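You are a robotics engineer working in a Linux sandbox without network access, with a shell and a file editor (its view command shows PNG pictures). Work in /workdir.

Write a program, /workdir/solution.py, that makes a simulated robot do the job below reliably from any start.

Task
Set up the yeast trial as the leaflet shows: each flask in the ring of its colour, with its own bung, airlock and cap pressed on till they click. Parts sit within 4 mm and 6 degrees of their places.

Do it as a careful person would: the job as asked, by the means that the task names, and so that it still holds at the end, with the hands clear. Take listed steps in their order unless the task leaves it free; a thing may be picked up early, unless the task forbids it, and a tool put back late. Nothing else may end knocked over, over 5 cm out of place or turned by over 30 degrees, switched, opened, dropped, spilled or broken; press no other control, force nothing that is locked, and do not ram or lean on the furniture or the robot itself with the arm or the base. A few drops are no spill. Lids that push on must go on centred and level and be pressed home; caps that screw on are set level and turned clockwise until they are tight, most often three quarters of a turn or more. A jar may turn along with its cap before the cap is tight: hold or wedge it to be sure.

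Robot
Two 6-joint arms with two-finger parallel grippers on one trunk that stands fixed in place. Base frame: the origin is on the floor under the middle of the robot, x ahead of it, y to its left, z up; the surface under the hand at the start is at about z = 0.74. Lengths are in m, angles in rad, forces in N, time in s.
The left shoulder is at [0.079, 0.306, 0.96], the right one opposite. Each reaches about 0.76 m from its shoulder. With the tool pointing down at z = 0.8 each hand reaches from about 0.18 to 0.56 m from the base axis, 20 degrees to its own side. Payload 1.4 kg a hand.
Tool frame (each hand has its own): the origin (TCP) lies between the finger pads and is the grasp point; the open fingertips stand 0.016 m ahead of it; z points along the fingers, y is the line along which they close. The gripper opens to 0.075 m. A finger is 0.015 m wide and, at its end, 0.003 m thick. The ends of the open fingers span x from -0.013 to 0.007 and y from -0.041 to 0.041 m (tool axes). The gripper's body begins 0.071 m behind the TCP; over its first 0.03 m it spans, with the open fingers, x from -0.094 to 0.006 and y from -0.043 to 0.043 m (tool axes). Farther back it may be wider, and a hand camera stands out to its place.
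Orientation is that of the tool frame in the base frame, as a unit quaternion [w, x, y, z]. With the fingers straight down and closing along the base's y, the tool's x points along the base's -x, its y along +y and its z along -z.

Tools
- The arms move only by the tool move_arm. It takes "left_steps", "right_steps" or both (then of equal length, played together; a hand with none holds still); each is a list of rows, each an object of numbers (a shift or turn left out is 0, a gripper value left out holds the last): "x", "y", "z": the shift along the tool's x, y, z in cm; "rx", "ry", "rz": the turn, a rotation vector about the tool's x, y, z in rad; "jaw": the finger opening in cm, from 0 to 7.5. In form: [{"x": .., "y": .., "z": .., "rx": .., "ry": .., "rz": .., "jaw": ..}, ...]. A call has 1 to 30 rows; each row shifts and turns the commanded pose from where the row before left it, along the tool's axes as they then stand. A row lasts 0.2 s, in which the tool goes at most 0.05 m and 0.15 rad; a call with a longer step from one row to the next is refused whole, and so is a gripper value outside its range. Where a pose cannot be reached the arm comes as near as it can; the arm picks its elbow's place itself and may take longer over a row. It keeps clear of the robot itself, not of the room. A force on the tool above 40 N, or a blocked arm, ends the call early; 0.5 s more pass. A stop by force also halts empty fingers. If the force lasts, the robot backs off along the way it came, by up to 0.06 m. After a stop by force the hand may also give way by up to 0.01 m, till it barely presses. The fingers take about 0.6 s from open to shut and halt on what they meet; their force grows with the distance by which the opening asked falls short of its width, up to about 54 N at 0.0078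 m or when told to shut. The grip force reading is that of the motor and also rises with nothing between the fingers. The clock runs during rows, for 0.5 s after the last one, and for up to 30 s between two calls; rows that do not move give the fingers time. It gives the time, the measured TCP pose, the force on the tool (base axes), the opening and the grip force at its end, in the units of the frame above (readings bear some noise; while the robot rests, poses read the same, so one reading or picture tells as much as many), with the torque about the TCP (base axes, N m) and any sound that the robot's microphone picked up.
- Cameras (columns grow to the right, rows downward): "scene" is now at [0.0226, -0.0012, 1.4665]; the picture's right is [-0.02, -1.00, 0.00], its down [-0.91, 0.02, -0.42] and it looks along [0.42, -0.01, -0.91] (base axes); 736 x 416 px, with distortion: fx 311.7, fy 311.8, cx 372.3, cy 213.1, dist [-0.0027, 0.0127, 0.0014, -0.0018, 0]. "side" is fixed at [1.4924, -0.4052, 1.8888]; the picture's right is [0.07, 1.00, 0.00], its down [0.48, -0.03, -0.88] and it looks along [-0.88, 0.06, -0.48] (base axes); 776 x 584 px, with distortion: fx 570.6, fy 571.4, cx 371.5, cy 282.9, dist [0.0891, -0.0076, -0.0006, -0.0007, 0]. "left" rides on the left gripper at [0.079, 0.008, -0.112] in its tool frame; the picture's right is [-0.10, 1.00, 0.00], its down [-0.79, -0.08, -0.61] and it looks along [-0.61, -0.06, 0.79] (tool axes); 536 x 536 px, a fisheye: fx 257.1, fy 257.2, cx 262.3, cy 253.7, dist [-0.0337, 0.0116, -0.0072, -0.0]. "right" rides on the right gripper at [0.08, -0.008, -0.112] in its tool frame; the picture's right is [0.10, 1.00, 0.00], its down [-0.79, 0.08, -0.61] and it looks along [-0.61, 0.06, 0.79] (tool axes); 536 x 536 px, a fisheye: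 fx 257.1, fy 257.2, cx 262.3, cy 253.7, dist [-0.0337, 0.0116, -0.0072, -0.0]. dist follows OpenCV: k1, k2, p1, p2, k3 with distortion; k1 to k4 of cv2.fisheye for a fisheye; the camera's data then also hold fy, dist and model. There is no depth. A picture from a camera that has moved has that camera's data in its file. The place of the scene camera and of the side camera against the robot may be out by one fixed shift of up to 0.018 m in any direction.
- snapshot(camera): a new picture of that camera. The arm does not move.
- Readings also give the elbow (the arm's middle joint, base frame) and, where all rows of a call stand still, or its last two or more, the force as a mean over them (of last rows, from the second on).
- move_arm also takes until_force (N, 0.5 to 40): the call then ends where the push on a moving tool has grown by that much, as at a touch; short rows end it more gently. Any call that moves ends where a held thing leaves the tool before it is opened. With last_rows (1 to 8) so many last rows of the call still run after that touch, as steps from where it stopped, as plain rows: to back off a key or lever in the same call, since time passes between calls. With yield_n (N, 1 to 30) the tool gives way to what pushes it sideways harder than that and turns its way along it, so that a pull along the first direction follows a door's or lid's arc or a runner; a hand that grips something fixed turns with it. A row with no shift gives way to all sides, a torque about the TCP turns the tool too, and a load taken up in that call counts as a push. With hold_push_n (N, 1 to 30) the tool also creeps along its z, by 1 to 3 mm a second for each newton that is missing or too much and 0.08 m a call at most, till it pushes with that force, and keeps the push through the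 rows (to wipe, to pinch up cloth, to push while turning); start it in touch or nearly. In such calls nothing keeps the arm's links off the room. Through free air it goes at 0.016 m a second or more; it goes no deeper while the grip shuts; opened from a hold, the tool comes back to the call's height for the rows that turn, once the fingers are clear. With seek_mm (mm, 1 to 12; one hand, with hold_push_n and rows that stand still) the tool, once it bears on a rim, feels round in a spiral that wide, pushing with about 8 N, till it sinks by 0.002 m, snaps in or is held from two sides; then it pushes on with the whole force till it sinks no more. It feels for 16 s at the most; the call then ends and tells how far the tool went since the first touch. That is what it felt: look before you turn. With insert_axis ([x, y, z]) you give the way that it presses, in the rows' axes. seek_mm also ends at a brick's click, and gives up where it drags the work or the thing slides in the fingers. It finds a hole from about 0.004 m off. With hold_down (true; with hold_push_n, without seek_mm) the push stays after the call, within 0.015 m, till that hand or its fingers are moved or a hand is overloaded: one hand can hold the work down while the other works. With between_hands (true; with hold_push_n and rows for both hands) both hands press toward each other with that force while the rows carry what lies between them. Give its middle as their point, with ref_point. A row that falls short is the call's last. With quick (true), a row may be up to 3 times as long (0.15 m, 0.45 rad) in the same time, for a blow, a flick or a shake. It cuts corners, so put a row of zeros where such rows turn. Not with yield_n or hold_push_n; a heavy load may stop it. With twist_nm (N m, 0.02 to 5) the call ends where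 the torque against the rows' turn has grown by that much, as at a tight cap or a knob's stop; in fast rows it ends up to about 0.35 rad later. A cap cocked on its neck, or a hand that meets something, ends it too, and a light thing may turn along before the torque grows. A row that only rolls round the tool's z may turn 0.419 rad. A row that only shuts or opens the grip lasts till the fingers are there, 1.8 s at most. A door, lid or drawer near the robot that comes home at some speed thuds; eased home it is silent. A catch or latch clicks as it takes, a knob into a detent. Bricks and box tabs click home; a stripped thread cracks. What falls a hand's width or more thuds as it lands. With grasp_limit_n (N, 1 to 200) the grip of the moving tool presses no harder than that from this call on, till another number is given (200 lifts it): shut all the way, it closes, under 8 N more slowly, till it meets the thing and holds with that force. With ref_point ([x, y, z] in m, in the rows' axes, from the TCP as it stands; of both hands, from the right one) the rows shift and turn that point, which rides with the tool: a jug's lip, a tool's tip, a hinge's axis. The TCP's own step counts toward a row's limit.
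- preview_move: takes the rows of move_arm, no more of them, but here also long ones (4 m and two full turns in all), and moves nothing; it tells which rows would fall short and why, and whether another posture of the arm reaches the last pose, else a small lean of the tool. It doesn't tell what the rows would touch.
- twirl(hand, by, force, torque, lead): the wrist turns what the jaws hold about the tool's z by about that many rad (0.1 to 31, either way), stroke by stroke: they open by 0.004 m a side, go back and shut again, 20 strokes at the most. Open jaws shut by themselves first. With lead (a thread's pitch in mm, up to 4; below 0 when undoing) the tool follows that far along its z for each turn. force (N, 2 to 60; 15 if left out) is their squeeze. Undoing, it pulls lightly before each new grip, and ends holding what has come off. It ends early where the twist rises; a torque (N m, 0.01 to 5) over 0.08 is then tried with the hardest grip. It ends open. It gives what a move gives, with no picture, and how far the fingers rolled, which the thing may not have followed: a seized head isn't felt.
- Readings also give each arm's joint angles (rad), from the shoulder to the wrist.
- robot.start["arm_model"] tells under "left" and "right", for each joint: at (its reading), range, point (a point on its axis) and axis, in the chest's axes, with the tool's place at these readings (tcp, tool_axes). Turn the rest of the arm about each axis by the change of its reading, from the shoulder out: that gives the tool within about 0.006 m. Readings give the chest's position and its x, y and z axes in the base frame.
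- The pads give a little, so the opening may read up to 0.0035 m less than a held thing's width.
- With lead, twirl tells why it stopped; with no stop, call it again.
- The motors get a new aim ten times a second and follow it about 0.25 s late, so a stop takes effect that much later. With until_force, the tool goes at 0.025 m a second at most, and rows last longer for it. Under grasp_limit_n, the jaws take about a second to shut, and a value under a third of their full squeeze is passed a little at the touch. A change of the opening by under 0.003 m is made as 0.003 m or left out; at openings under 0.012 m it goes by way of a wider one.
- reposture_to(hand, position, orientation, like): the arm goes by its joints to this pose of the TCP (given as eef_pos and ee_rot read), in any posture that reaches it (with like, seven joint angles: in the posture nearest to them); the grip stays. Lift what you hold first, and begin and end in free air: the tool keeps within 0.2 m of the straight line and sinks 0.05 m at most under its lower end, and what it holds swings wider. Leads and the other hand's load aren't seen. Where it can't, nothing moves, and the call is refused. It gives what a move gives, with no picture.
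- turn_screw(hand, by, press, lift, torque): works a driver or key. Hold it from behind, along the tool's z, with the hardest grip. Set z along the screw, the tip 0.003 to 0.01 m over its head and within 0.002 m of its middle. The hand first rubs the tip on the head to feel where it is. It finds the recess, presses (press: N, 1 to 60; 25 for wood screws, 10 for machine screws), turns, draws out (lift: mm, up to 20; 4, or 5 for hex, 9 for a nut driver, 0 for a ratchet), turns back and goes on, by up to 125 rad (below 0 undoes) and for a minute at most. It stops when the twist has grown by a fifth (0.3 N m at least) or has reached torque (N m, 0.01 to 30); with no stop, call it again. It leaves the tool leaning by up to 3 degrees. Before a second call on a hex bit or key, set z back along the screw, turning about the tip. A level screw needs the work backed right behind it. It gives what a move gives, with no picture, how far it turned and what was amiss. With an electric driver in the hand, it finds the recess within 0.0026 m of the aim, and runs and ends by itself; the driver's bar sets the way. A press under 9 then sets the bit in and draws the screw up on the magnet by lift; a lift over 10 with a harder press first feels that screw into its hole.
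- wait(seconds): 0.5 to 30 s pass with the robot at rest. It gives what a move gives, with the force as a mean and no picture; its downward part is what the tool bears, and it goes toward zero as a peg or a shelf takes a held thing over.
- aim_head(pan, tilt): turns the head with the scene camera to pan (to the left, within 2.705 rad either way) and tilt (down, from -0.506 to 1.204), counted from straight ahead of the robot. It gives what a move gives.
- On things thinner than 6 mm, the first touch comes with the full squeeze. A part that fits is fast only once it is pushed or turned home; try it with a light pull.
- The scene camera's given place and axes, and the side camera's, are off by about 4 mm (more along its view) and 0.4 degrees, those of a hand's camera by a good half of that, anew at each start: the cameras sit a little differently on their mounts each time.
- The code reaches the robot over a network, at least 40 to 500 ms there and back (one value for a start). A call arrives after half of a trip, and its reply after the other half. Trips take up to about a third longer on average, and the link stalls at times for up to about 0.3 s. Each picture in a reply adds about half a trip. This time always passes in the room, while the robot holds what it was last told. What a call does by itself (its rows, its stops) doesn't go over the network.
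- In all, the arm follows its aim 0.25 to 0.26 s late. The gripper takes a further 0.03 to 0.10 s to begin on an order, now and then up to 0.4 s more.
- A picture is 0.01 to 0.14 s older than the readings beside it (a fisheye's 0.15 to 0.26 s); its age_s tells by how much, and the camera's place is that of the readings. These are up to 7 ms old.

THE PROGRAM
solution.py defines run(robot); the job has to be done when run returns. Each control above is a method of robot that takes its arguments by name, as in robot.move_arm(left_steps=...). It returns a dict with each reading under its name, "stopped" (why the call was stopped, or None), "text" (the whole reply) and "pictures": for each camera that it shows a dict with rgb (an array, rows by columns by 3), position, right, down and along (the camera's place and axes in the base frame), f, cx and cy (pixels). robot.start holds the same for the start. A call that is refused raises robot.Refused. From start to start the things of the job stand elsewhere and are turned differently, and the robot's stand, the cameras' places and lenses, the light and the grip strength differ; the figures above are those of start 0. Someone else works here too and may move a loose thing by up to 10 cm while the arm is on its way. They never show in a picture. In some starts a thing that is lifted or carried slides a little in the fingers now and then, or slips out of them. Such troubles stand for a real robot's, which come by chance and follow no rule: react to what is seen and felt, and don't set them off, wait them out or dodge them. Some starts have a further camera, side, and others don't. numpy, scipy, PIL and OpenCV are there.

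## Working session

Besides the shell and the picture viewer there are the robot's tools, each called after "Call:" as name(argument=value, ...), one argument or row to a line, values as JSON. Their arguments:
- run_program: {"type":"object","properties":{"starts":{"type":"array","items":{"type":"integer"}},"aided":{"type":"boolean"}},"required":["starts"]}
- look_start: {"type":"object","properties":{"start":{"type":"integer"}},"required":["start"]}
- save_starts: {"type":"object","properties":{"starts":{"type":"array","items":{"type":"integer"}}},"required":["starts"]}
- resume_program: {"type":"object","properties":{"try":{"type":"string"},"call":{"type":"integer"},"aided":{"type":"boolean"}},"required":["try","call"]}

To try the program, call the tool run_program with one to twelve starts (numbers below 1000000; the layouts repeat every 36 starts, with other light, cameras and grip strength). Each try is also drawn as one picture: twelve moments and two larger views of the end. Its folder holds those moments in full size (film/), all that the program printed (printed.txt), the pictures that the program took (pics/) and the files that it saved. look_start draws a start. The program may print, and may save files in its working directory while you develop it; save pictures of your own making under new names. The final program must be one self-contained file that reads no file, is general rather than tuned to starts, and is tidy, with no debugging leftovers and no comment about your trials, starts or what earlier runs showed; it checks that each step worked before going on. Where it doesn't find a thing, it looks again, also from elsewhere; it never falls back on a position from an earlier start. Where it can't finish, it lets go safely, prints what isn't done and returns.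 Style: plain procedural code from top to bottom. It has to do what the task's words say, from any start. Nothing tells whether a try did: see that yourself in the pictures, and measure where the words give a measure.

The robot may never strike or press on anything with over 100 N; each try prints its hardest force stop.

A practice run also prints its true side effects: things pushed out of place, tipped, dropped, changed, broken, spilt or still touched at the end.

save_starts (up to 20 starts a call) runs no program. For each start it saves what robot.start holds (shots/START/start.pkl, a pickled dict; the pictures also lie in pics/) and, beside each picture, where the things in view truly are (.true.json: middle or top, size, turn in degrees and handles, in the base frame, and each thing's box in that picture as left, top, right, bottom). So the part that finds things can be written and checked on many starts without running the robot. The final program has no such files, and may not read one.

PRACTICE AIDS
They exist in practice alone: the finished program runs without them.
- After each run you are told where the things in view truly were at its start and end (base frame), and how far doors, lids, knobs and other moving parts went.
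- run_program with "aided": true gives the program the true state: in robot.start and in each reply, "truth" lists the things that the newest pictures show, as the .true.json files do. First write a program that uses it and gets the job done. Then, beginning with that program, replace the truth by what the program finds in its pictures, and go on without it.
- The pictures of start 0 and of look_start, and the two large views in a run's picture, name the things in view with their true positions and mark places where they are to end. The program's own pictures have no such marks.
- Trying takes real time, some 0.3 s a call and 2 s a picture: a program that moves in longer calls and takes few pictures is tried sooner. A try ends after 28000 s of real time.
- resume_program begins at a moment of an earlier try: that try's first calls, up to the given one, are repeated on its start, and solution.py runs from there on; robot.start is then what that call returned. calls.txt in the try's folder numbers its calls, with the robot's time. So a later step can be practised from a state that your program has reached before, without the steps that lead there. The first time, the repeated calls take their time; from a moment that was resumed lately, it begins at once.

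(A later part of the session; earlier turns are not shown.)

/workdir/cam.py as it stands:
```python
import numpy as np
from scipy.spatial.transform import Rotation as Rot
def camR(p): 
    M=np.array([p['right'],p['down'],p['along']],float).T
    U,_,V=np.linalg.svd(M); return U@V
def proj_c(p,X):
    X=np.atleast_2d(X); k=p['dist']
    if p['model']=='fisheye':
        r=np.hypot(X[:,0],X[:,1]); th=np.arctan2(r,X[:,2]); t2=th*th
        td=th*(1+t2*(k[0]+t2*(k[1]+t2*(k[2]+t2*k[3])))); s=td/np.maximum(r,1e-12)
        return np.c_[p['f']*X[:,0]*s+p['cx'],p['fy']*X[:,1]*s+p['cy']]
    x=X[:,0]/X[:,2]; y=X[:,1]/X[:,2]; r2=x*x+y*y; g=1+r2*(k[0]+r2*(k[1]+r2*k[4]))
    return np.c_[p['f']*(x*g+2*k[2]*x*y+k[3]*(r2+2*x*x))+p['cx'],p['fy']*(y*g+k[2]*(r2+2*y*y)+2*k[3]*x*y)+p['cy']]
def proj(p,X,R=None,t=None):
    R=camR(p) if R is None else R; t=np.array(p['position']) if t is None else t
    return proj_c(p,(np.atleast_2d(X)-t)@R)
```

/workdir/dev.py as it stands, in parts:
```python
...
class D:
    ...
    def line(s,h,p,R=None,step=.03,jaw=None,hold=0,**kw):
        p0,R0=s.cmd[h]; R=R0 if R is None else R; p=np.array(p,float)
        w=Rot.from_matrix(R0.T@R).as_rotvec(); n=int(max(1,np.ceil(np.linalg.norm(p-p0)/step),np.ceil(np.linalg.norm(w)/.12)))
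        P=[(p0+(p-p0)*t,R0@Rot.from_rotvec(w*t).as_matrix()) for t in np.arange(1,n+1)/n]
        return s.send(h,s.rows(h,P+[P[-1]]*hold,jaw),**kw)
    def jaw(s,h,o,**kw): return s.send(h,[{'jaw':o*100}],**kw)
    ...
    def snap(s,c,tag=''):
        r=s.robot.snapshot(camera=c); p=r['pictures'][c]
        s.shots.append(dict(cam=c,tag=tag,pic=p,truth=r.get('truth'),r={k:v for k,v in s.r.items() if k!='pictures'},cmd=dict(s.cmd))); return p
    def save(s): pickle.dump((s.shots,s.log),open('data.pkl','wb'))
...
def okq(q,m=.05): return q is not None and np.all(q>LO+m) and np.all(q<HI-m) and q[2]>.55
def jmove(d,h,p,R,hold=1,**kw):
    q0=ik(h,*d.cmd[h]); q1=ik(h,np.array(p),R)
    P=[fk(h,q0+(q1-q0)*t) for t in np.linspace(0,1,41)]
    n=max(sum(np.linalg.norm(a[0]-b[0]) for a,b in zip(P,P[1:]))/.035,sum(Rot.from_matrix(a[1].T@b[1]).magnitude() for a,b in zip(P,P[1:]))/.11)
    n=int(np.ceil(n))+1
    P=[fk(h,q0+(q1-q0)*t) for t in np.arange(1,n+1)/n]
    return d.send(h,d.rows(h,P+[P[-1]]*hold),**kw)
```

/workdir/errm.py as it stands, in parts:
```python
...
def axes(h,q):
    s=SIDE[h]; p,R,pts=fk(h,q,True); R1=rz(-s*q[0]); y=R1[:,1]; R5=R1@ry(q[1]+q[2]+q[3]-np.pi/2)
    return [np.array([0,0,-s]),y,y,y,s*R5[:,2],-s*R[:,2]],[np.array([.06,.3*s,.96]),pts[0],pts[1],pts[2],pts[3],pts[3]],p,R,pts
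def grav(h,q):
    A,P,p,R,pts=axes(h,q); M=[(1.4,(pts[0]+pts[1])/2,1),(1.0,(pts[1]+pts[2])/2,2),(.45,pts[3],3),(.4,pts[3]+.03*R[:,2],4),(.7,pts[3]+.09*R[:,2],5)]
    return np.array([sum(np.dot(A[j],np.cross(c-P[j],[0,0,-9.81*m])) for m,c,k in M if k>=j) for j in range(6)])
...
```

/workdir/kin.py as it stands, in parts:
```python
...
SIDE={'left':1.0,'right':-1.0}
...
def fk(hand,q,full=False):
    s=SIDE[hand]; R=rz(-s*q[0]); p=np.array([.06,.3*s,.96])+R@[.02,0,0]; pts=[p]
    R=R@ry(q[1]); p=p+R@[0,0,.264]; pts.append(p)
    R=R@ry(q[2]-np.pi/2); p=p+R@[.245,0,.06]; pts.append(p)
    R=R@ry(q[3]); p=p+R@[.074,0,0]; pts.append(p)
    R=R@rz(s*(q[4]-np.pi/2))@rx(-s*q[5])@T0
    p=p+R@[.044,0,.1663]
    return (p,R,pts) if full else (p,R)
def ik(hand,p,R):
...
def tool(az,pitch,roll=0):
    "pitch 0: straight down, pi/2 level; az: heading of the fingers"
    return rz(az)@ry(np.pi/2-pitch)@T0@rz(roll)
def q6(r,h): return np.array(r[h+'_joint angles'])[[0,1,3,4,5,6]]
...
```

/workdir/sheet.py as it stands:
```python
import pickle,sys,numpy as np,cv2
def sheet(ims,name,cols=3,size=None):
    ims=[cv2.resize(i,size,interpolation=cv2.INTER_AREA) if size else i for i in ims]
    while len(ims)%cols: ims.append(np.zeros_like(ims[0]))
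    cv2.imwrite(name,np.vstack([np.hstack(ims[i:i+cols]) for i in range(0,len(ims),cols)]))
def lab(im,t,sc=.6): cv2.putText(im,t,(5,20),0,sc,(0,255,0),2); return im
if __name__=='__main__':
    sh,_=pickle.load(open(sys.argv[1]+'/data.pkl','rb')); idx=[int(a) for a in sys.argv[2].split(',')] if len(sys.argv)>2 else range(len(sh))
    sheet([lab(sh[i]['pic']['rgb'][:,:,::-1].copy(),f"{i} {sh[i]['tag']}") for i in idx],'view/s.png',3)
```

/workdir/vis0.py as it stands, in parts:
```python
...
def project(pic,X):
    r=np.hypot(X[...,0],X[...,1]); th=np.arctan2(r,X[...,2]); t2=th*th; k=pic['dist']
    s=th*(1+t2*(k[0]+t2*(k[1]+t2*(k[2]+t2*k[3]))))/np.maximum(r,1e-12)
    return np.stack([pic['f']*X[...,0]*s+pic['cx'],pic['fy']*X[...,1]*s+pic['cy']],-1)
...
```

```bash
cd /workdir; cat > errm2.py <<'E'
import pickle,sys,numpy as np
from kin import *
from cam import camR
sys.argv,runs=sys.argv[:1],sys.argv[1:]
from errm import axes,grav
def load(run,h):
    sh,log=pickle.load(open(f'runs/{run}/data.pkl','rb')); things,V=pickle.load(open(f'runs/{run}/ba.pkl','rb')); rows=[]; qp=None
    for s,(R,t,H) in zip(sh,V):
        if s['cam']!=h: continue
        q=q6(s['r'],h); dq=np.sign(q-qp) if qp is not None else None; qp=q
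        sd=np.sqrt(np.diag(np.linalg.inv(H+1e-6*np.eye(6))))
        if dq is None or sd[:3].max()>.004: continue
        R0=camR(s['pic']); t0=np.array(s['pic']['position']); A,P,p,Rt,_=axes(h,q)
        J=np.array([np.r_[a,np.cross(a,t0-c)] for a,c in zip(A,P)]).T
        Jt=np.array([np.r_[a,np.cross(a,t0-p)] for a,c in zip(A,P)]).T
        e=np.r_[Rot.from_matrix(R@R0.T).as_rotvec(),t-t0]; Cm=np.zeros((6,6)); Cm[:3,:3]=Rt; Cm[3:,3:]=Rt
        rows.append(dict(e=e,J=J,Jt=Jt,Cm=Cm,g=grav(h,q),dq=dq,q=q,H=H,B=np.r_[np.zeros((3,3)),np.eye(3)],p=p,t0=t0,Rt=Rt))
    return rows
if __name__=='__main__':
  for run in runs:
    for h in SIDE:
        rows=load(run,h); print(run,h)
        Wt=np.diag([1/.003]*3+[1/.001]*3); cp=[.004]*3+[.002]*3
        for name,f,pr in [('tcp',lambda r:np.c_[r['Jt'],r['Cm'],r['B']],[.05]*6+cp+[.02]*3),
                       ('off+base',lambda r:np.c_[r['J'],r['Cm'],r['B']],[.05]*6+cp+[.02]*3),
                       ('both',lambda r:np.c_[r['Jt'],r['Cm'],r['J']-r['Jt']],[.05]*6+cp+[.05]*6),
                       ('both+b+dir',lambda r:np.c_[r['Jt'],r['Cm'],r['J']-r['Jt'],r['B'],r['J']*r['dq']],[.05]*6+cp+[.05]*6+[.01]*3+[.005]*6),
                       ]:
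            A=np.vstack([Wt@f(r) for r in rows]+[np.diag(1/np.array(pr))]); b=np.concatenate([Wt@r['e'] for r in rows]+[np.zeros(len(pr))]); x=np.linalg.lstsq(A,b,rcond=None)[0]
            res=np.array([r['e']-f(r)@x for r in rows])
            print('  ',name.ljust(10),np.degrees(res[:,:3].std(0)),res[:,3:].std(0)*1e3,'off',np.degrees(x[:6]),'cam',x[9:12]*1e3,*((x[12:]*1e3,) if len(x)==15 else (np.degrees(x[12:18]),x[18:21]*1e3,np.degrees(x[21:]))))
E
python3 errm2.py 005_start18 005_start22 005_start30
```

```text
005_start18 left
   tcp        [0.2  0.24 0.13] [1.69 6.3  2.99] off [-0.07  1.29  1.29  1.29  0.67  1.67] cam [1.84 2.9  1.91] [ 3.86  1.86 -5.21]
   off+base   [0.13 0.24 0.13] [0.84 1.18 0.92] off [-0.17 -0.42  0.62  3.97  0.74  1.5 ] cam [-3.17  3.64 -0.43] [17.76 -2.17 -6.52]
   both       [0.13 0.24 0.13] [1.45 4.46 3.66] off [-0.09  1.4   1.4   1.4   0.72  1.64] cam [-6.52  1.7   4.75] [-0.84  0.93 -0.18  1.88 -0.86 -2.68] [] []
   both+b+dir [0.12 0.22 0.11] [0.81 0.82 0.96] off [-0.33  1.4   1.4   1.4   0.72  1.48] cam [-2.68  1.22  0.13] [-0.34 -0.5   0.72  3.73  0.37 -1.93] [17.35 -1.96 -6.02] [-0.13  0.02 -0.04 -0.06 -0.07 -0.1 ]
005_start18 right
   tcp        [0.13 0.23 0.11] [1.3  2.47 1.36] off [ 0.27  0.45  0.45  0.45  2.11 -1.49] cam [ 0.69 -1.84 -0.93] [ 2.46  1.44 -2.66]
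   off+base   [0.12 0.23 0.1 ] [0.66 0.97 1.04] off [ 0.4  -0.26  0.52  1.19  2.19 -1.35] cam [-1.17 -0.75 -1.26] [ 7.02  5.72 -2.81]
   both       [0.12 0.23 0.1 ] [1.53 2.37 1.08] off [ 0.35  0.49  0.49  0.49  2.15 -1.38] cam [-2.58 -0.05  1.49] [ 0.76  0.88 -1.01  1.33  2.11 -0.07] [] []
   both+b+dir [0.09 0.22 0.09] [0.59 0.63 0.92] off [ 0.29  0.49  0.49  0.49  2.11 -1.47] cam [-1.22 -0.89 -1.05] [ 0.4   0.1  -0.2   1.78  1.94 -1.4 ] [ 6.13  5.32 -3.65] [-0.13  0.   -0.   -0.08 -0.09 -0.03]
005_start22 left
   tcp        [0.16 0.2  0.17] [0.98 1.52 1.28] off [0.84 0.26 0.26 0.26 2.06 2.45] cam [-0.03  0.24 -0.68] [ 0.83  0.93 -0.99]
   off+base   [0.15 0.2  0.17] [0.53 0.78 0.62] off [ 0.74 -0.09  0.34  0.55  2.16  2.3 ] cam [-1.94  2.01 -0.91] [ 2.63 -0.62 -0.41]
   both       [0.16 0.19 0.17] [0.64 1.15 0.54] off [0.87 0.27 0.27 0.27 2.15 2.48] cam [-2.3   0.09 -0.13] [ 0.8   0.3  -0.17  0.62  2.38 -0.14] [] []
   both+b+dir [0.13 0.15 0.13] [0.54 0.6  0.57] off [0.87 0.27 0.27 0.27 2.14 2.49] cam [-1.95  0.04 -0.69] [ 0.59  0.08  0.07  0.84  2.29 -0.06] [ 2.19 -1.74 -0.35] [-0.1  -0.02 -0.08 -0.11 -0.07 -0.08]
005_start22 right
   tcp        [0.17 0.2  0.12] [0.54 1.18 1.36] off [-0.01 -0.44 -0.44 -0.44  0.37 -0.91] cam [-1.   -0.03 -1.68] [-1.13  2.52 -3.68]
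   off+base   [0.17 0.2  0.12] [0.44 1.07 1.15] off [-0.1  -0.34  0.71 -1.69  0.36 -0.96] cam [ 0.25  0.84 -0.84] [-4.06  3.51 -1.45]
   both       [0.17 0.2  0.12] [1.05 1.08 1.35] off [-0.07 -0.45 -0.45 -0.45  0.39 -0.95] cam [ 0.46  0.33 -1.18] [-0.25 -0.1   0.81 -1.19 -1.19  0.52] [] []
   both+b+dir [0.15 0.19 0.11] [0.45 0.69 1.05] off [-0.05 -0.45 -0.45 -0.45  0.32 -0.96] cam [ 0.14  0.03 -0.87] [-0.35  0.07 -0.14 -0.83 -0.36  0.04] [-4.4   3.29 -2.71] [-0.11  0.01 -0.01 -0.09 -0.03 -0.03]
005_start30 left
   tcp        [0.21 0.2  0.11] [1.13 2.86 1.38] off [0.54 0.64 0.64 0.64 0.56 4.22] cam [ 0.83 -0.03 -0.  ] [ 1.12  4.15 -1.42]
   off+base   [0.19 0.21 0.11] [0.92 0.86 0.74] off [ 0.44 -0.07  0.39  1.69  0.6   4.02] cam [-1.83  3.4  -1.86] [ 7.79  4.11 -1.64]
   both       [0.19 0.2  0.11] [1.45 2.18 1.25] off [0.58 0.67 0.67 0.67 0.6  4.22] cam [-2.11  0.8   0.53] [ 0.23  0.25  0.01  0.85  1.61 -1.26] [] []
   both+b+dir [0.18 0.18 0.08] [0.83 0.68 0.73] off [0.47 0.67 0.67 0.67 0.58 4.16] cam [-1.46  0.13 -1.54] [ 0.29 -0.17  0.42  1.51  0.57 -0.2 ] [ 7.18  3.54 -1.75] [-0.12  0.04 -0.04 -0.11 -0.01 -0.01]
005_start30 right
   tcp        [0.12 0.23 0.12] [0.96 2.04 0.86] off [0.31 0.24 0.24 0.24 0.93 1.16] cam [-1.07  1.75 -0.98] [ 1.51 -0.54 -3.27]
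   off+base   [0.13 0.23 0.12] [0.75 1.01 0.99] off [ 0.3  -0.41  0.7   0.54  0.96  1.12] cam [-2.48  0.9  -1.05] [ 5.08  0.85 -3.3 ]
   both       [0.13 0.23 0.12] [1.03 1.9  0.84] off [0.33 0.27 0.27 0.27 0.93 1.15] cam [-3.41  0.79 -0.12] [0.22 0.47 0.02 0.25 0.85 1.25] [] []
   both+b+dir [0.1  0.21 0.09] [0.79 0.65 0.84] off [0.38 0.28 0.28 0.28 0.89 1.18] cam [-2.58  0.76 -0.6 ] [ 0.15 -0.03 -0.16  1.47  0.56  1.19] [ 4.77  0.85 -4.43] [-0.1   0.04  0.01 -0.09 -0.12 -0.04]
```

```bash
cd /workdir
cat > solution.py <<'E'
import sys; sys.path.insert(0,'/workdir')
from dev import *
def run(robot):
    d=D(robot)
    def aim(h,tgt,c):
        tgt=np.array(tgt); c=np.array(c); v=tgt-c; az=np.arctan2(v[1],v[0]); el=np.arctan2(-v[2],np.hypot(*v[:2]))
        R=tool(az,np.pi/2-el-.66+.25); p=c-R@[.079,0,-.112]; q=ik(h,p,R); print(okq(q),end=' ')
        if okq(q): jmove(d,h,p,R); d.snap(h)
    jmove(d,'left',[.4,.35,1.02],tool(0,.8))
    jmove(d,'right',[.48,-.12,1.0],tool(0,np.radians(45)))
    for c in ([.42,.2,1.05],[.33,.2,1.05],[.48,.2,1.06]): aim('left',[.41,-.12,1.05],c)
    d.jaw('right',0); d.snap('left'); d.snap('right'); d.jaw('right',.032); d.snap('right'); d.jaw('right',.075)
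    jmove(d,'right',[.40,-.15,.98],tool(np.radians(-80),np.radians(0)))
    for c in ([.40,.2,1.05],[.33,.2,1.1]): aim('left',[.40,-.12,1.05],c)
    jmove(d,'right',[.40,-.12,.98],tool(np.radians(100),np.radians(0)))
    for c in ([.40,.2,1.05],): aim('left',[.40,-.12,1.05],c)
    d.snap('scene'); d.snap('side')
    d.save()
E

```

```text
(no output)
```

Call:
run_program(
  starts=[22],
  aided=true,
)

```text
start 22: the program ran to its end; ended at 33 s after 23 calls; force stops 0; side effects: none; picture: runs/006_start22/film.png
truly, at the start (base frame, m): flask carrier middle [0.505, 0.002, 0.755], turned 6.0 degrees; trial flask middle [0.553, 0.277, 0.809], turned -180.0 degrees; trial flask middle [0.45, 0.245, 0.809], turned -85.0 degrees; trial flask middle [0.435, 0.408, 0.809], turned -85.0 degrees; bored bung middle [0.433, 0.332, 0.765], turned -80.0 degrees; airlock middle [0.604, -0.306, 0.765], turned -160.0 degrees; dust cap middle [0.418, -0.216, 0.757], turned -95.0 degrees; bored bung middle [0.325, 0.405, 0.765], turned -112.0 degrees; airlock middle [0.452, -0.227, 0.765], turned -2.0 degrees; dust cap middle [0.344, -0.195, 0.757], turned -96.0 degrees; bored bung middle [0.319, 0.338, 0.765], turned -49.0 degrees; airlock middle [0.575, -0.396, 0.765], turned 143.0 degrees; dust cap middle [0.409, -0.281, 0.757], turned -13.0 degrees; parts board middle [0.463, 0.328, 0.746], turned -85.0 degrees; parts board middle [0.466, -0.297, 0.759], turned -95.0 degrees
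truly, at the end (base frame, m): flask carrier middle [0.505, 0.002, 0.755], turned 6.0 degrees; trial flask middle [0.553, 0.277, 0.809], turned -180.0 degrees; trial flask middle [0.45, 0.245, 0.809], turned -85.0 degrees; trial flask middle [0.435, 0.408, 0.809], turned -85.0 degrees; bored bung middle [0.433, 0.332, 0.765], turned -80.0 degrees; airlock middle [0.604, -0.306, 0.765], turned -160.0 degrees; dust cap middle [0.418, -0.216, 0.757], turned -95.0 degrees; bored bung middle [0.325, 0.405, 0.765], turned -112.0 degrees; airlock middle [0.452, -0.227, 0.765], turned -2.0 degrees; dust cap middle [0.344, -0.195, 0.757], turned -96.0 degrees; bored bung middle [0.319, 0.338, 0.765], turned -49.0 degrees; airlock middle [0.575, -0.396, 0.765], turned 143.0 degrees; dust cap middle [0.409, -0.281, 0.757], turned -13.0 degrees; parts board middle [0.466, -0.297, 0.759], turned -95.0 degrees; parts board middle [0.463, 0.328, 0.746], turned -85.0 degrees
True True False True True True
```

```bash
cd /workdir; cat > grip.py <<'E'
import sys; sys.argv=sys.argv[:1]
from errm2 import *
import cv2
from vis0 import project
from sheet import *
def calib(run,h):
    rows=load(run,h); Wt=np.diag([1/.003]*3+[1/.001]*3); pr=[.05]*6+[.004]*3+[.003]*3+[.02]*3; f=lambda r:np.c_[r['J'],r['Cm'],r['B']]
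    A=np.vstack([Wt@f(r) for r in rows]+[np.diag(1/np.array(pr))]); b=np.concatenate([Wt@r['e'] for r in rows]+[np.zeros(len(pr))]); return np.linalg.lstsq(A,b,rcond=None)[0]
def truetool(h,r,x):
    p,R=fk(h,q6(r,h)+x[:6]); return p+R@x[9:12]+x[12:15],R@Rot.from_rotvec(x[6:9]).as_matrix()
def truecam(h,s,x):
    p0,R0=fk(h,q6(s['r'],h)); p,R=truetool(h,s['r'],x); return R@R0.T@camR(s['pic']),p+R@R0.T@(s['pic']['position']-p0)
def plane(s,Rc,tc,o,e1,e2,a,b,k=3):
    A=np.arange(a[0],a[1],1/k); B=np.arange(b[0],b[1],1/k); X=o+A[None,:,None]*e1/1e3+B[:,None,None]*e2/1e3
    u=project(s['pic'],(X-tc)@Rc).astype(np.float32); im=cv2.remap(s['pic']['rgb'][:,:,::-1],u[...,0],u[...,1],cv2.INTER_CUBIC); im=(255*(im/255.)**.55).astype(np.uint8)
    for v in range(a[0],a[1],20):
        cv2.line(im,((v-a[0])*k,0),((v-a[0])*k,9999),(0,255,0) if v else (0,0,255),1); cv2.putText(im,str(v),((v-a[0])*k+2,12),0,.4,(255,0,255),1)
    for v in range(b[0],b[1],20):
        cv2.line(im,(0,(v-b[0])*k),(9999,(v-b[0])*k),(0,255,0) if v else (0,0,255),1); cv2.putText(im,str(v),(2,(v-b[0])*k+12),0,.4,(255,0,255),1)
    return im
if __name__=='__main__':
    X={h:calib('005_start22',h) for h in SIDE}; sh,_=pickle.load(open('runs/006_start22/data.pkl','rb')); ims=[]
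    for i in (0,2,5,7):
        s=sh[i]; Rc,tc=truecam('left',s,X['left']); p,R=truetool('right',s['r'],X['right']); print(i,(tc-p)@R)
        ims.append(plane(s,Rc,tc,p,R[:,2],R[:,0],(-240,40),(-120,140)) if i<5 else plane(s,Rc,tc,p+R[:,0]*(-.044 if i==7 else .044)*0,R[:,2],R[:,1],(-240,40),(-120,140)))
    sheet(ims,'view/s.png',2)
E
python3 grip.py
```

```text
0 [ 0.    0.32 -0.07]
2 [ 0.06  0.32 -0.14]
5 [ 0.34  0.08 -0.08]
7 [-0.31 -0.06 -0.07]
```

View /workdir/view/s.png

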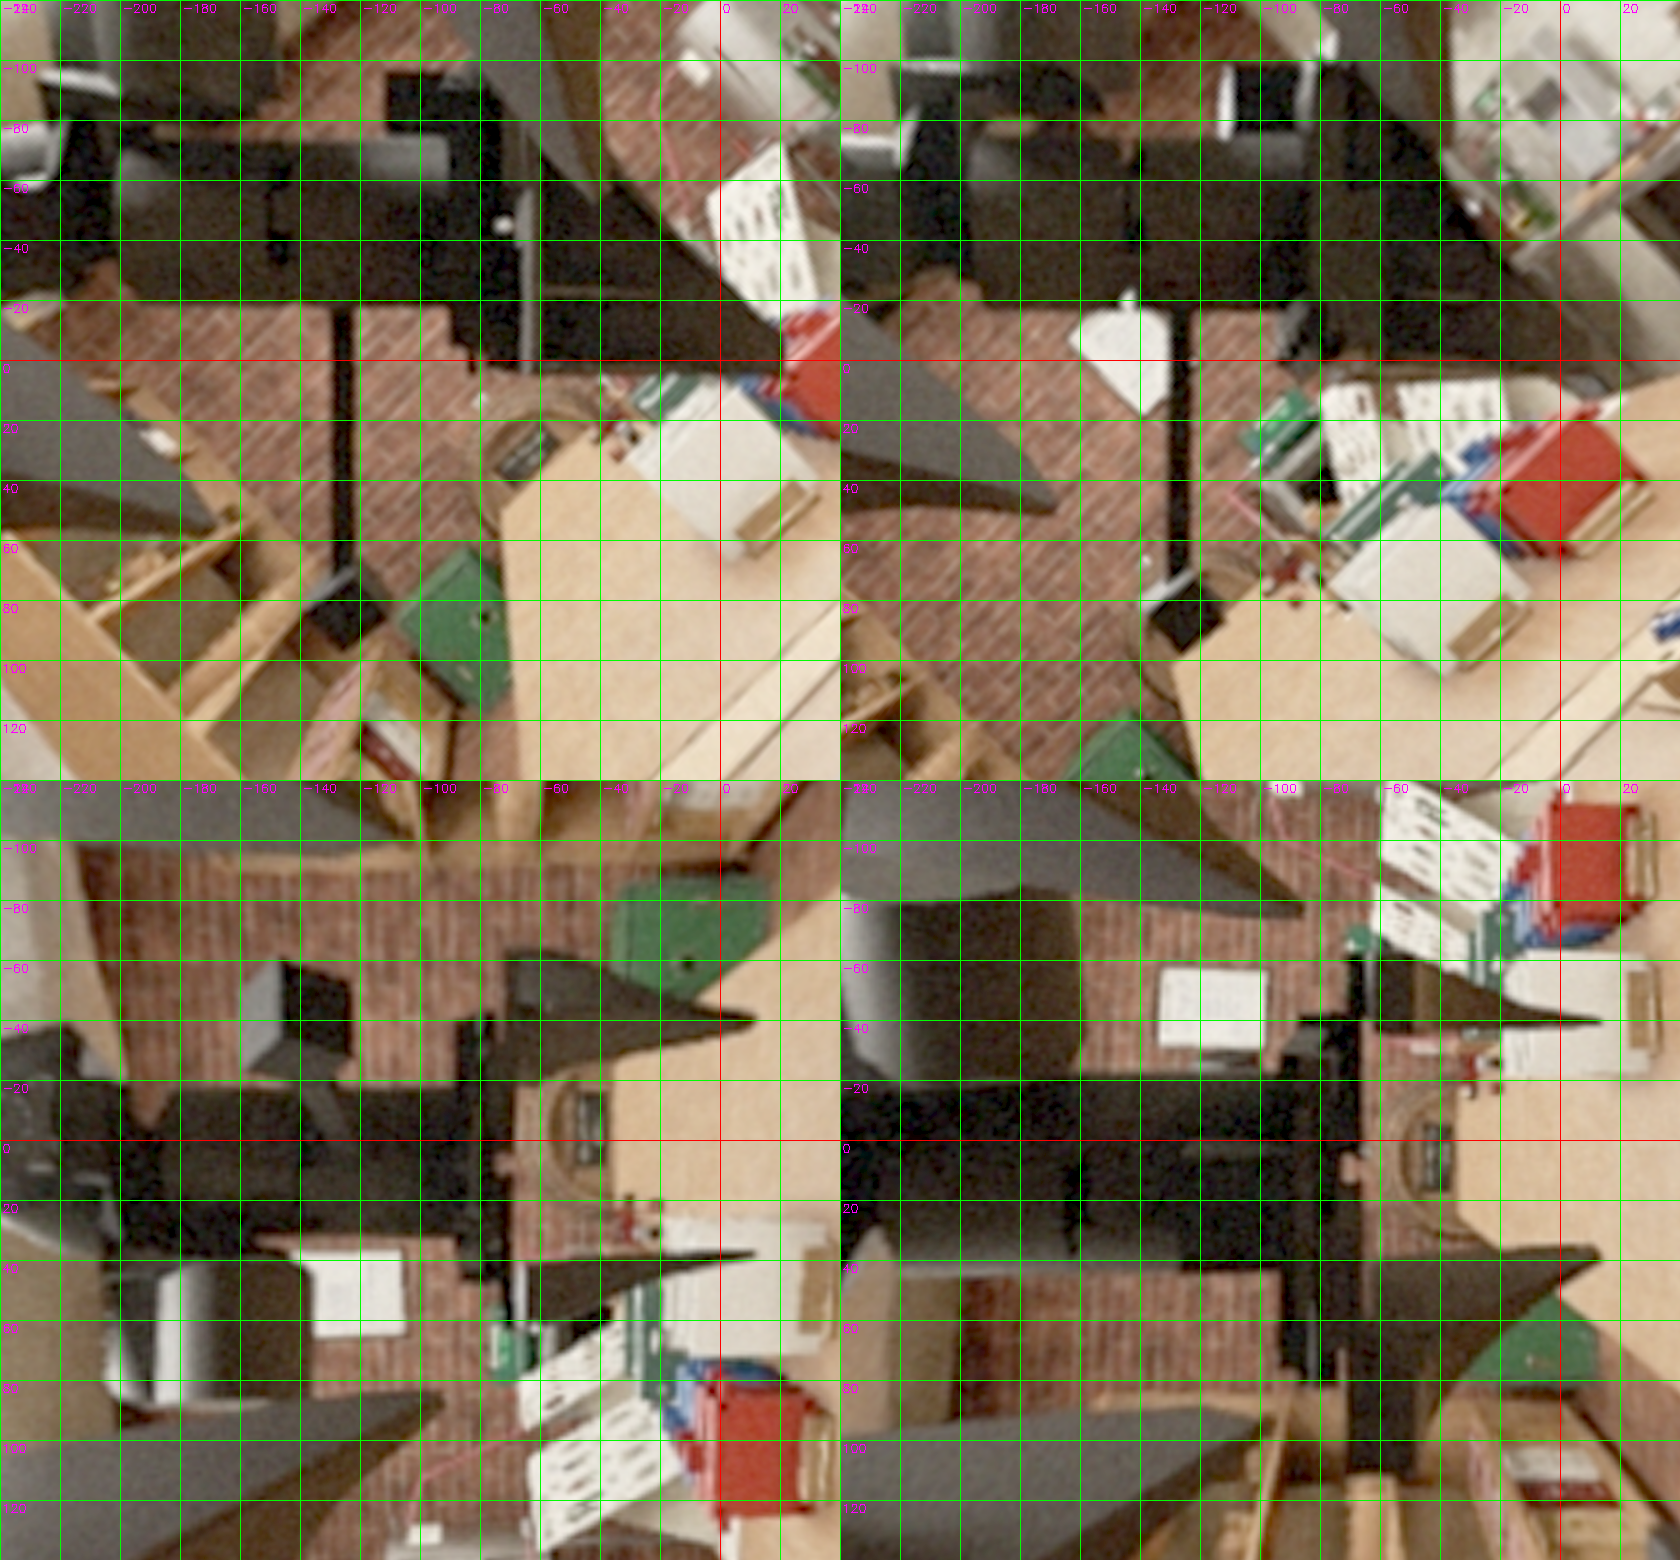

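```bash
cd /workdir
python3 - <<'E'
import pickle,numpy as np,cv2
from kin import *; from cam import camR; from vis0 import project; from sheet import *
ims=[]
for s,h in ((0,'right'),(12,'right'),(33,'left'),(11,'left')):
    d=pickle.load(open(f'shots/{s}/start.pkl','rb')); pic=d['pictures'][h]; p,R=fk(h,q6(d,h)); p=np.array(d[h+'_eef_pos'])
    Rm=R.T@camR(pic); tm=R.T@(pic['position']-p); print(h,tm,Rm.round(3).tolist())
    k=3; im=cv2.resize(pic['rgb'][:,:,::-1],None,fx=k,fy=k,interpolation=cv2.INTER_CUBIC); im=(255*(im/255.)**.6).astype(np.uint8)
    for sg in(1,-1):
        V=np.array([(6,0,16),(-10,0,16),(-10,2.5,16),(6,2.5,16),(6,0,-68),(-88,0,-68),(-88,24,-68),(6,24,-68)])/1e3; V[:,1]=sg*(V[:,1]+.0375)
        for a,b in [(0,1),(1,2),(2,3),(3,0),(0,4),(1,5),(2,6),(3,7),(4,5),(5,6),(6,7),(7,4)]:
            u=project(pic,(np.linspace(V[a],V[b],20)-tm)@Rm); cv2.polylines(im,[((u+.5)*k).astype(np.int32)],False,(0,255,0),1)
    ims.append(im[200*k:400*k,80*k:450*k])
sheet(ims,'view/s.png',2,(888,480))
E
```

```text
right [ 0.07929292 -0.00776908 -0.11284757] [[0.098, -0.789, -0.606], [0.995, 0.077, 0.061], [-0.001, -0.609, 0.793]]
right [ 0.07982834 -0.00795429 -0.11193885] [[0.097, -0.786, -0.61], [0.995, 0.077, 0.059], [0.0, -0.613, 0.79]]
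left [ 0.07991366  0.00758468 -0.11219237] [[-0.099, -0.786, -0.61], [0.995, -0.079, -0.06], [-0.001, -0.613, 0.79]]
left [ 0.07913787  0.00786946 -0.11239426] [[-0.099, -0.787, -0.609], [0.995, -0.078, -0.062], [0.001, -0.612, 0.791]]
```

View /workdir/view/s.png

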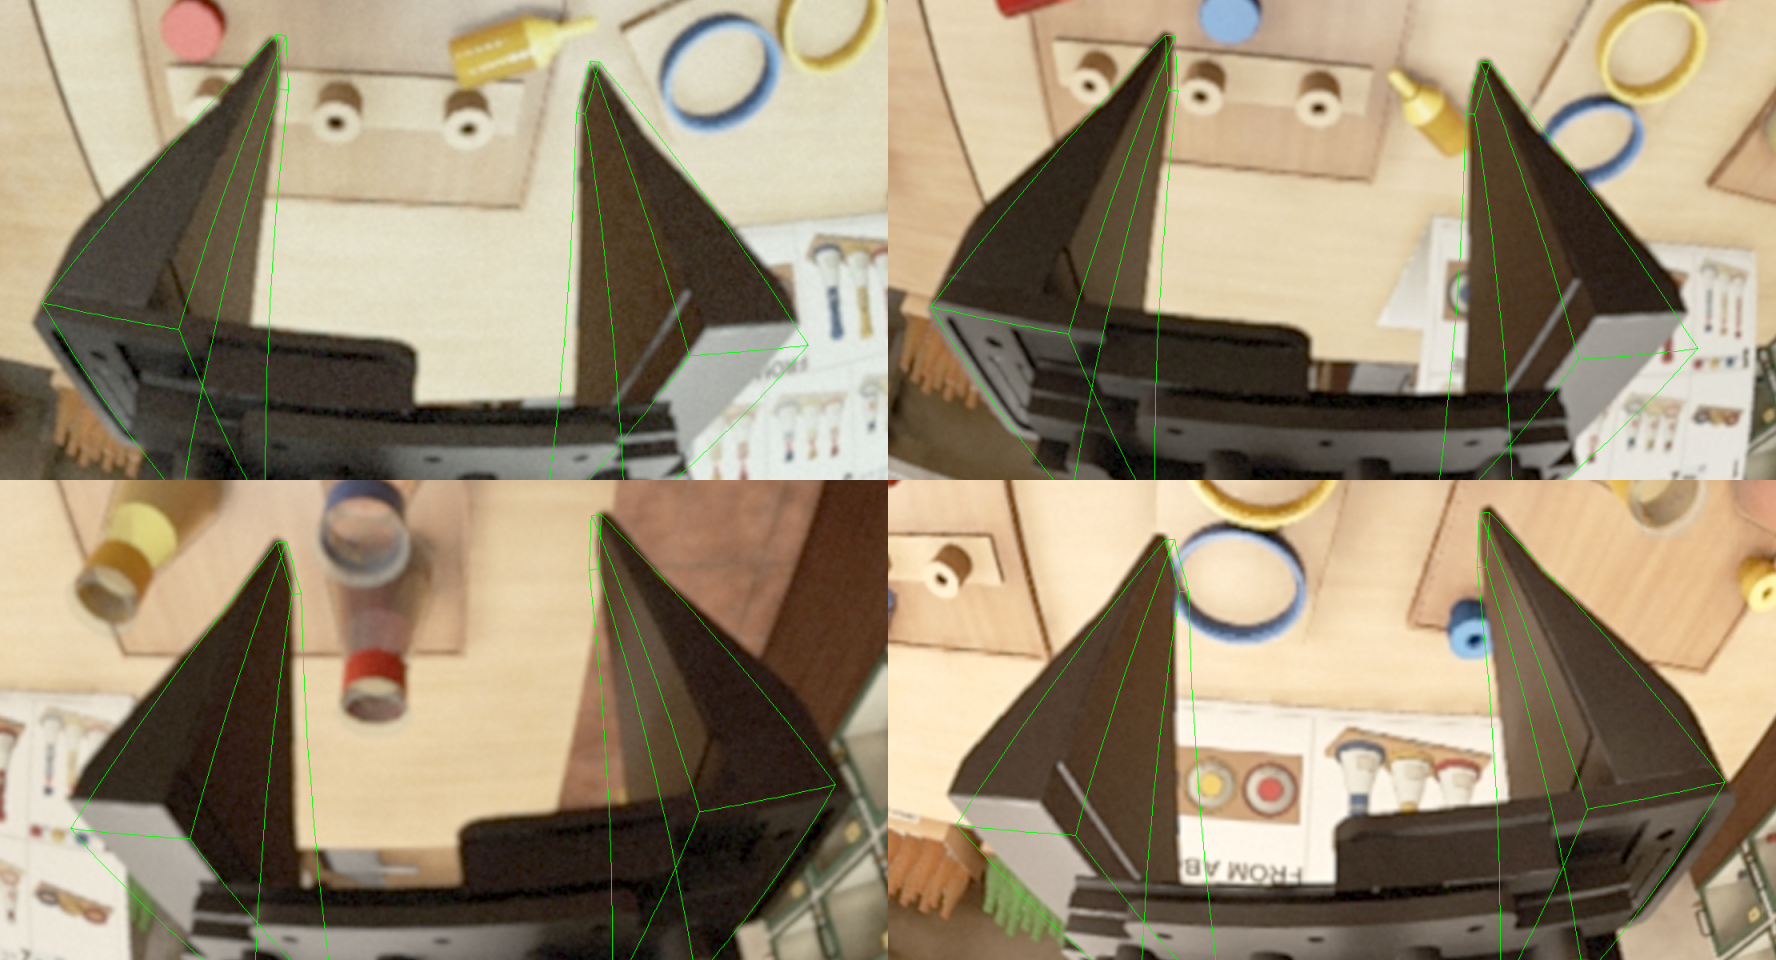

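```bash
cd /workdir; python3 - <<'E'
import pickle,numpy as np,cv2
from kin import *; from vis0 import project
np.set_printoptions(precision=2,suppress=True,linewidth=200)
for h in SIDE:
    sg=SIDE[h]; Rm=np.array([[-.0985*sg,-.7865,-.6097],[.9951,-.078*sg,-.0605*sg],[0,-.6126,.7904]]); tm=np.array([.0795,.0078*sg,-.1123])
    out=[]
    for s in range(36):
        d=pickle.load(open(f'shots/{s}/start.pkl','rb')); pic=d['pictures'][h]; g=cv2.GaussianBlur(pic['rgb'].astype(np.float32)[...,0],(0,0),.5)
        J=[];r=[]
        for y in(1,-1):
            for a,b in [((6,4.0,10),(6,9.5,-10)),((-12,0,13),(-25,0,0)),((3,0,16),(-8,0,16)),((6,1.2,16),(6,1.2,16))]:
                X=np.linspace(a,b,8)/1e3; X[:,1]=y*(X[:,1]+.0375); u=project(pic,(X-tm)@Rm)
                t=u[-1]-u[0]; m=np.array([0,-1.]) if a==b else np.array([t[1],-t[0]])/np.linalg.norm(t)
                if a!=b and (m[0]*y>0)!=(a[1]>0): m=-m
                ts=np.arange(-9,9.1,.5); P=(u[:,None]+ts[None,:,None]*m).astype(np.float32); v=cv2.remap(g,P[...,0],P[...,1],1).mean(0); gr=np.gradient(v); k=np.argmax(gr)
                w=np.maximum(gr-.5*gr[k],0)*(abs(ts-ts[k])<2.5)
                r.append((w*ts).sum()/w.sum() if gr[k]>6 else np.nan)
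                J.append([(project(pic,(X[4]+e-tm)@Rm)-u[4])@m for e in np.eye(3)*1e-3])
        out.append(r)
    out=np.array(out); J=np.array(J); med=np.nanmedian(out,0); print(h,'median',med)
    xs=[]
    for r in out-med:
        ok=np.isfinite(r); x=np.linalg.solve(J[ok].T@J[ok]+.05*np.eye(3),J[ok].T@r[ok]); xs.append(np.r_[x@Rm,np.std(r[ok]-J[ok]@x)])
    xs=np.array(xs); print('std (cam axes)',xs.std(0),'max',abs(xs).max(0),np.median(xs[:,3]))
E
```

```text
left median [-3.27  0.19  1.21 -2.26 -0.35 -3.67 -2.23 -2.08]
std (cam axes) [1.39 1.39 2.86 0.7 ] max [3.57 2.93 6.05 2.87] 0.5343218709902112
right median [-1.12 -2.78 -0.43 -1.22 -0.77 -2.12 -1.11 -0.68]
std (cam axes) [1.7  1.61 2.38 0.39] max [3.71 4.32 6.76 1.88] 0.41567462821034024
```

```bash
cd /workdir; python3 - <<'E'
import sys; sys.argv=sys.argv[:1]
from errm2 import *
for run in ('005_start18','005_start22','005_start30'):
    for h in SIDE:
        rows=load(run,h); print(run,h)
        cp=[.004]*3+[.003]*3
        th=lambda r:np.cos(r['q'][1]+r['q'][2]+r['q'][3]-np.pi/2)
        for name,f,pr in [
                       ('base',lambda r:np.c_[r['J'],r['Cm'],r['B'],r['J']*r['dq']],[.05]*6+cp+[.02]*3+[.003]*6),
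                       ('grav',lambda r:np.c_[r['J'],r['Cm'],r['B'],r['J']*r['dq'],(r['J']*r['g'])[:,1:5]],[.05]*6+cp+[.02]*3+[.003]*6+[.01]*4),
                       ('cos',lambda r:np.c_[r['J'],r['Cm'],r['B'],r['J']*r['dq'],r['J'][:,3]*th(r)],[.05]*6+cp+[.02]*3+[.003]*6+[.02]),
                       ]:
            Ws=[np.linalg.cholesky(np.linalg.inv(np.linalg.inv(r['H'])*4+np.diag([.001]*3+[.0004]*3)**2)).T for r in rows]
            A=np.vstack([W@f(r) for W,r in zip(Ws,rows)]+[np.diag(1/np.array(pr))]); b=np.concatenate([W@r['e'] for W,r in zip(Ws,rows)]+[np.zeros(len(pr))]); x=np.linalg.lstsq(A,b,rcond=None)[0]
            res=np.array([r['e']-f(r)@x for r in rows])
            print('  ',name.ljust(5),round(np.mean((A@x-b)**2),2),np.degrees(res[:,:3].std(0)),res[:,3:].std(0)*1e3,'dir',np.degrees(x[15:21]),np.degrees(x[21:]))
E
```

```text
005_start18 left
   base  0.52 [0.16 0.23 0.12] [1.05 1.05 1.14] dir [-0.13  0.03 -0.01 -0.03 -0.04 -0.07] []
   grav  0.35 [0.15 0.18 0.1 ] [0.92 1.03 1.01] dir [-0.12 -0.01  0.02  0.02 -0.04 -0.06] [ 0.06 -0.06  0.5   0.52]
   cos   0.49 [0.16 0.21 0.12] [1.01 1.03 1.08] dir [-0.14  0.03  0.   -0.01 -0.04 -0.07] [0.37]
005_start18 right
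   base  0.85 [0.1  0.26 0.07] [0.99 0.67 1.23] dir [-0.12  0.01 -0.01 -0.08 -0.04 -0.02] []
   grav  0.55 [0.07 0.23 0.08] [0.97 0.49 0.99] dir [-0.1  -0.01  0.01 -0.04 -0.05 -0.01] [ 0.07 -0.08  0.53  0.34]
   cos   0.68 [0.09 0.21 0.08] [0.9  0.54 1.11] dir [-0.12  0.01 -0.   -0.04 -0.06 -0.02] [0.79]
005_start22 left
   base  0.81 [0.13 0.19 0.13] [0.79 0.75 0.6 ] dir [-0.12 -0.   -0.05 -0.06 -0.06 -0.09] []
   grav  0.51 [0.14 0.09 0.12] [0.6  0.81 0.52] dir [-0.11 -0.02 -0.02 -0.02 -0.05 -0.09] [ 0.05 -0.15  0.6   0.61]
   cos   0.66 [0.13 0.12 0.13] [0.64 0.77 0.5 ] dir [-0.12  0.   -0.04 -0.03 -0.07 -0.1 ] [0.63]
005_start22 right
   base  1.39 [0.14 0.19 0.12] [0.71 0.84 1.25] dir [-0.14  0.   -0.02 -0.07 -0.03 -0.04] []
   grav  1.07 [0.14 0.16 0.11] [0.62 0.79 1.06] dir [-0.12 -0.01 -0.01 -0.04 -0.04 -0.03] [ 0.07 -0.16  0.59  0.31]
   cos   1.24 [0.14 0.15 0.12] [0.71 0.74 1.14] dir [-0.14  0.01 -0.01 -0.05 -0.04 -0.04] [0.7]
005_start30 left
   base  0.6 [0.15 0.21 0.09] [0.92 0.74 0.86] dir [-0.13  0.03 -0.01 -0.04 -0.05 -0.02] []
   grav  0.41 [0.15 0.16 0.08] [0.9  0.82 0.73] dir [-0.12  0.01  0.02  0.   -0.05 -0.03] [ 0.05 -0.05  0.36  0.24]
   cos   0.53 [0.15 0.17 0.09] [0.88 0.72 0.78] dir [-0.13  0.02 -0.   -0.01 -0.05 -0.03] [0.46]
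005_start30 right
   base  0.64 [0.14 0.23 0.11] [0.94 0.97 0.97] dir [-0.12  0.   -0.   -0.06 -0.05 -0.04] []
   grav  0.41 [0.09 0.23 0.1 ] [0.94 0.66 0.88] dir [-0.11 -0.02  0.01 -0.03 -0.05 -0.03] [ 0.07 -0.11  0.52  0.65]
   cos   0.57 [0.13 0.23 0.11] [0.95 0.86 0.9 ] dir [-0.12  0.01 -0.   -0.03 -0.06 -0.04] [0.48]
```

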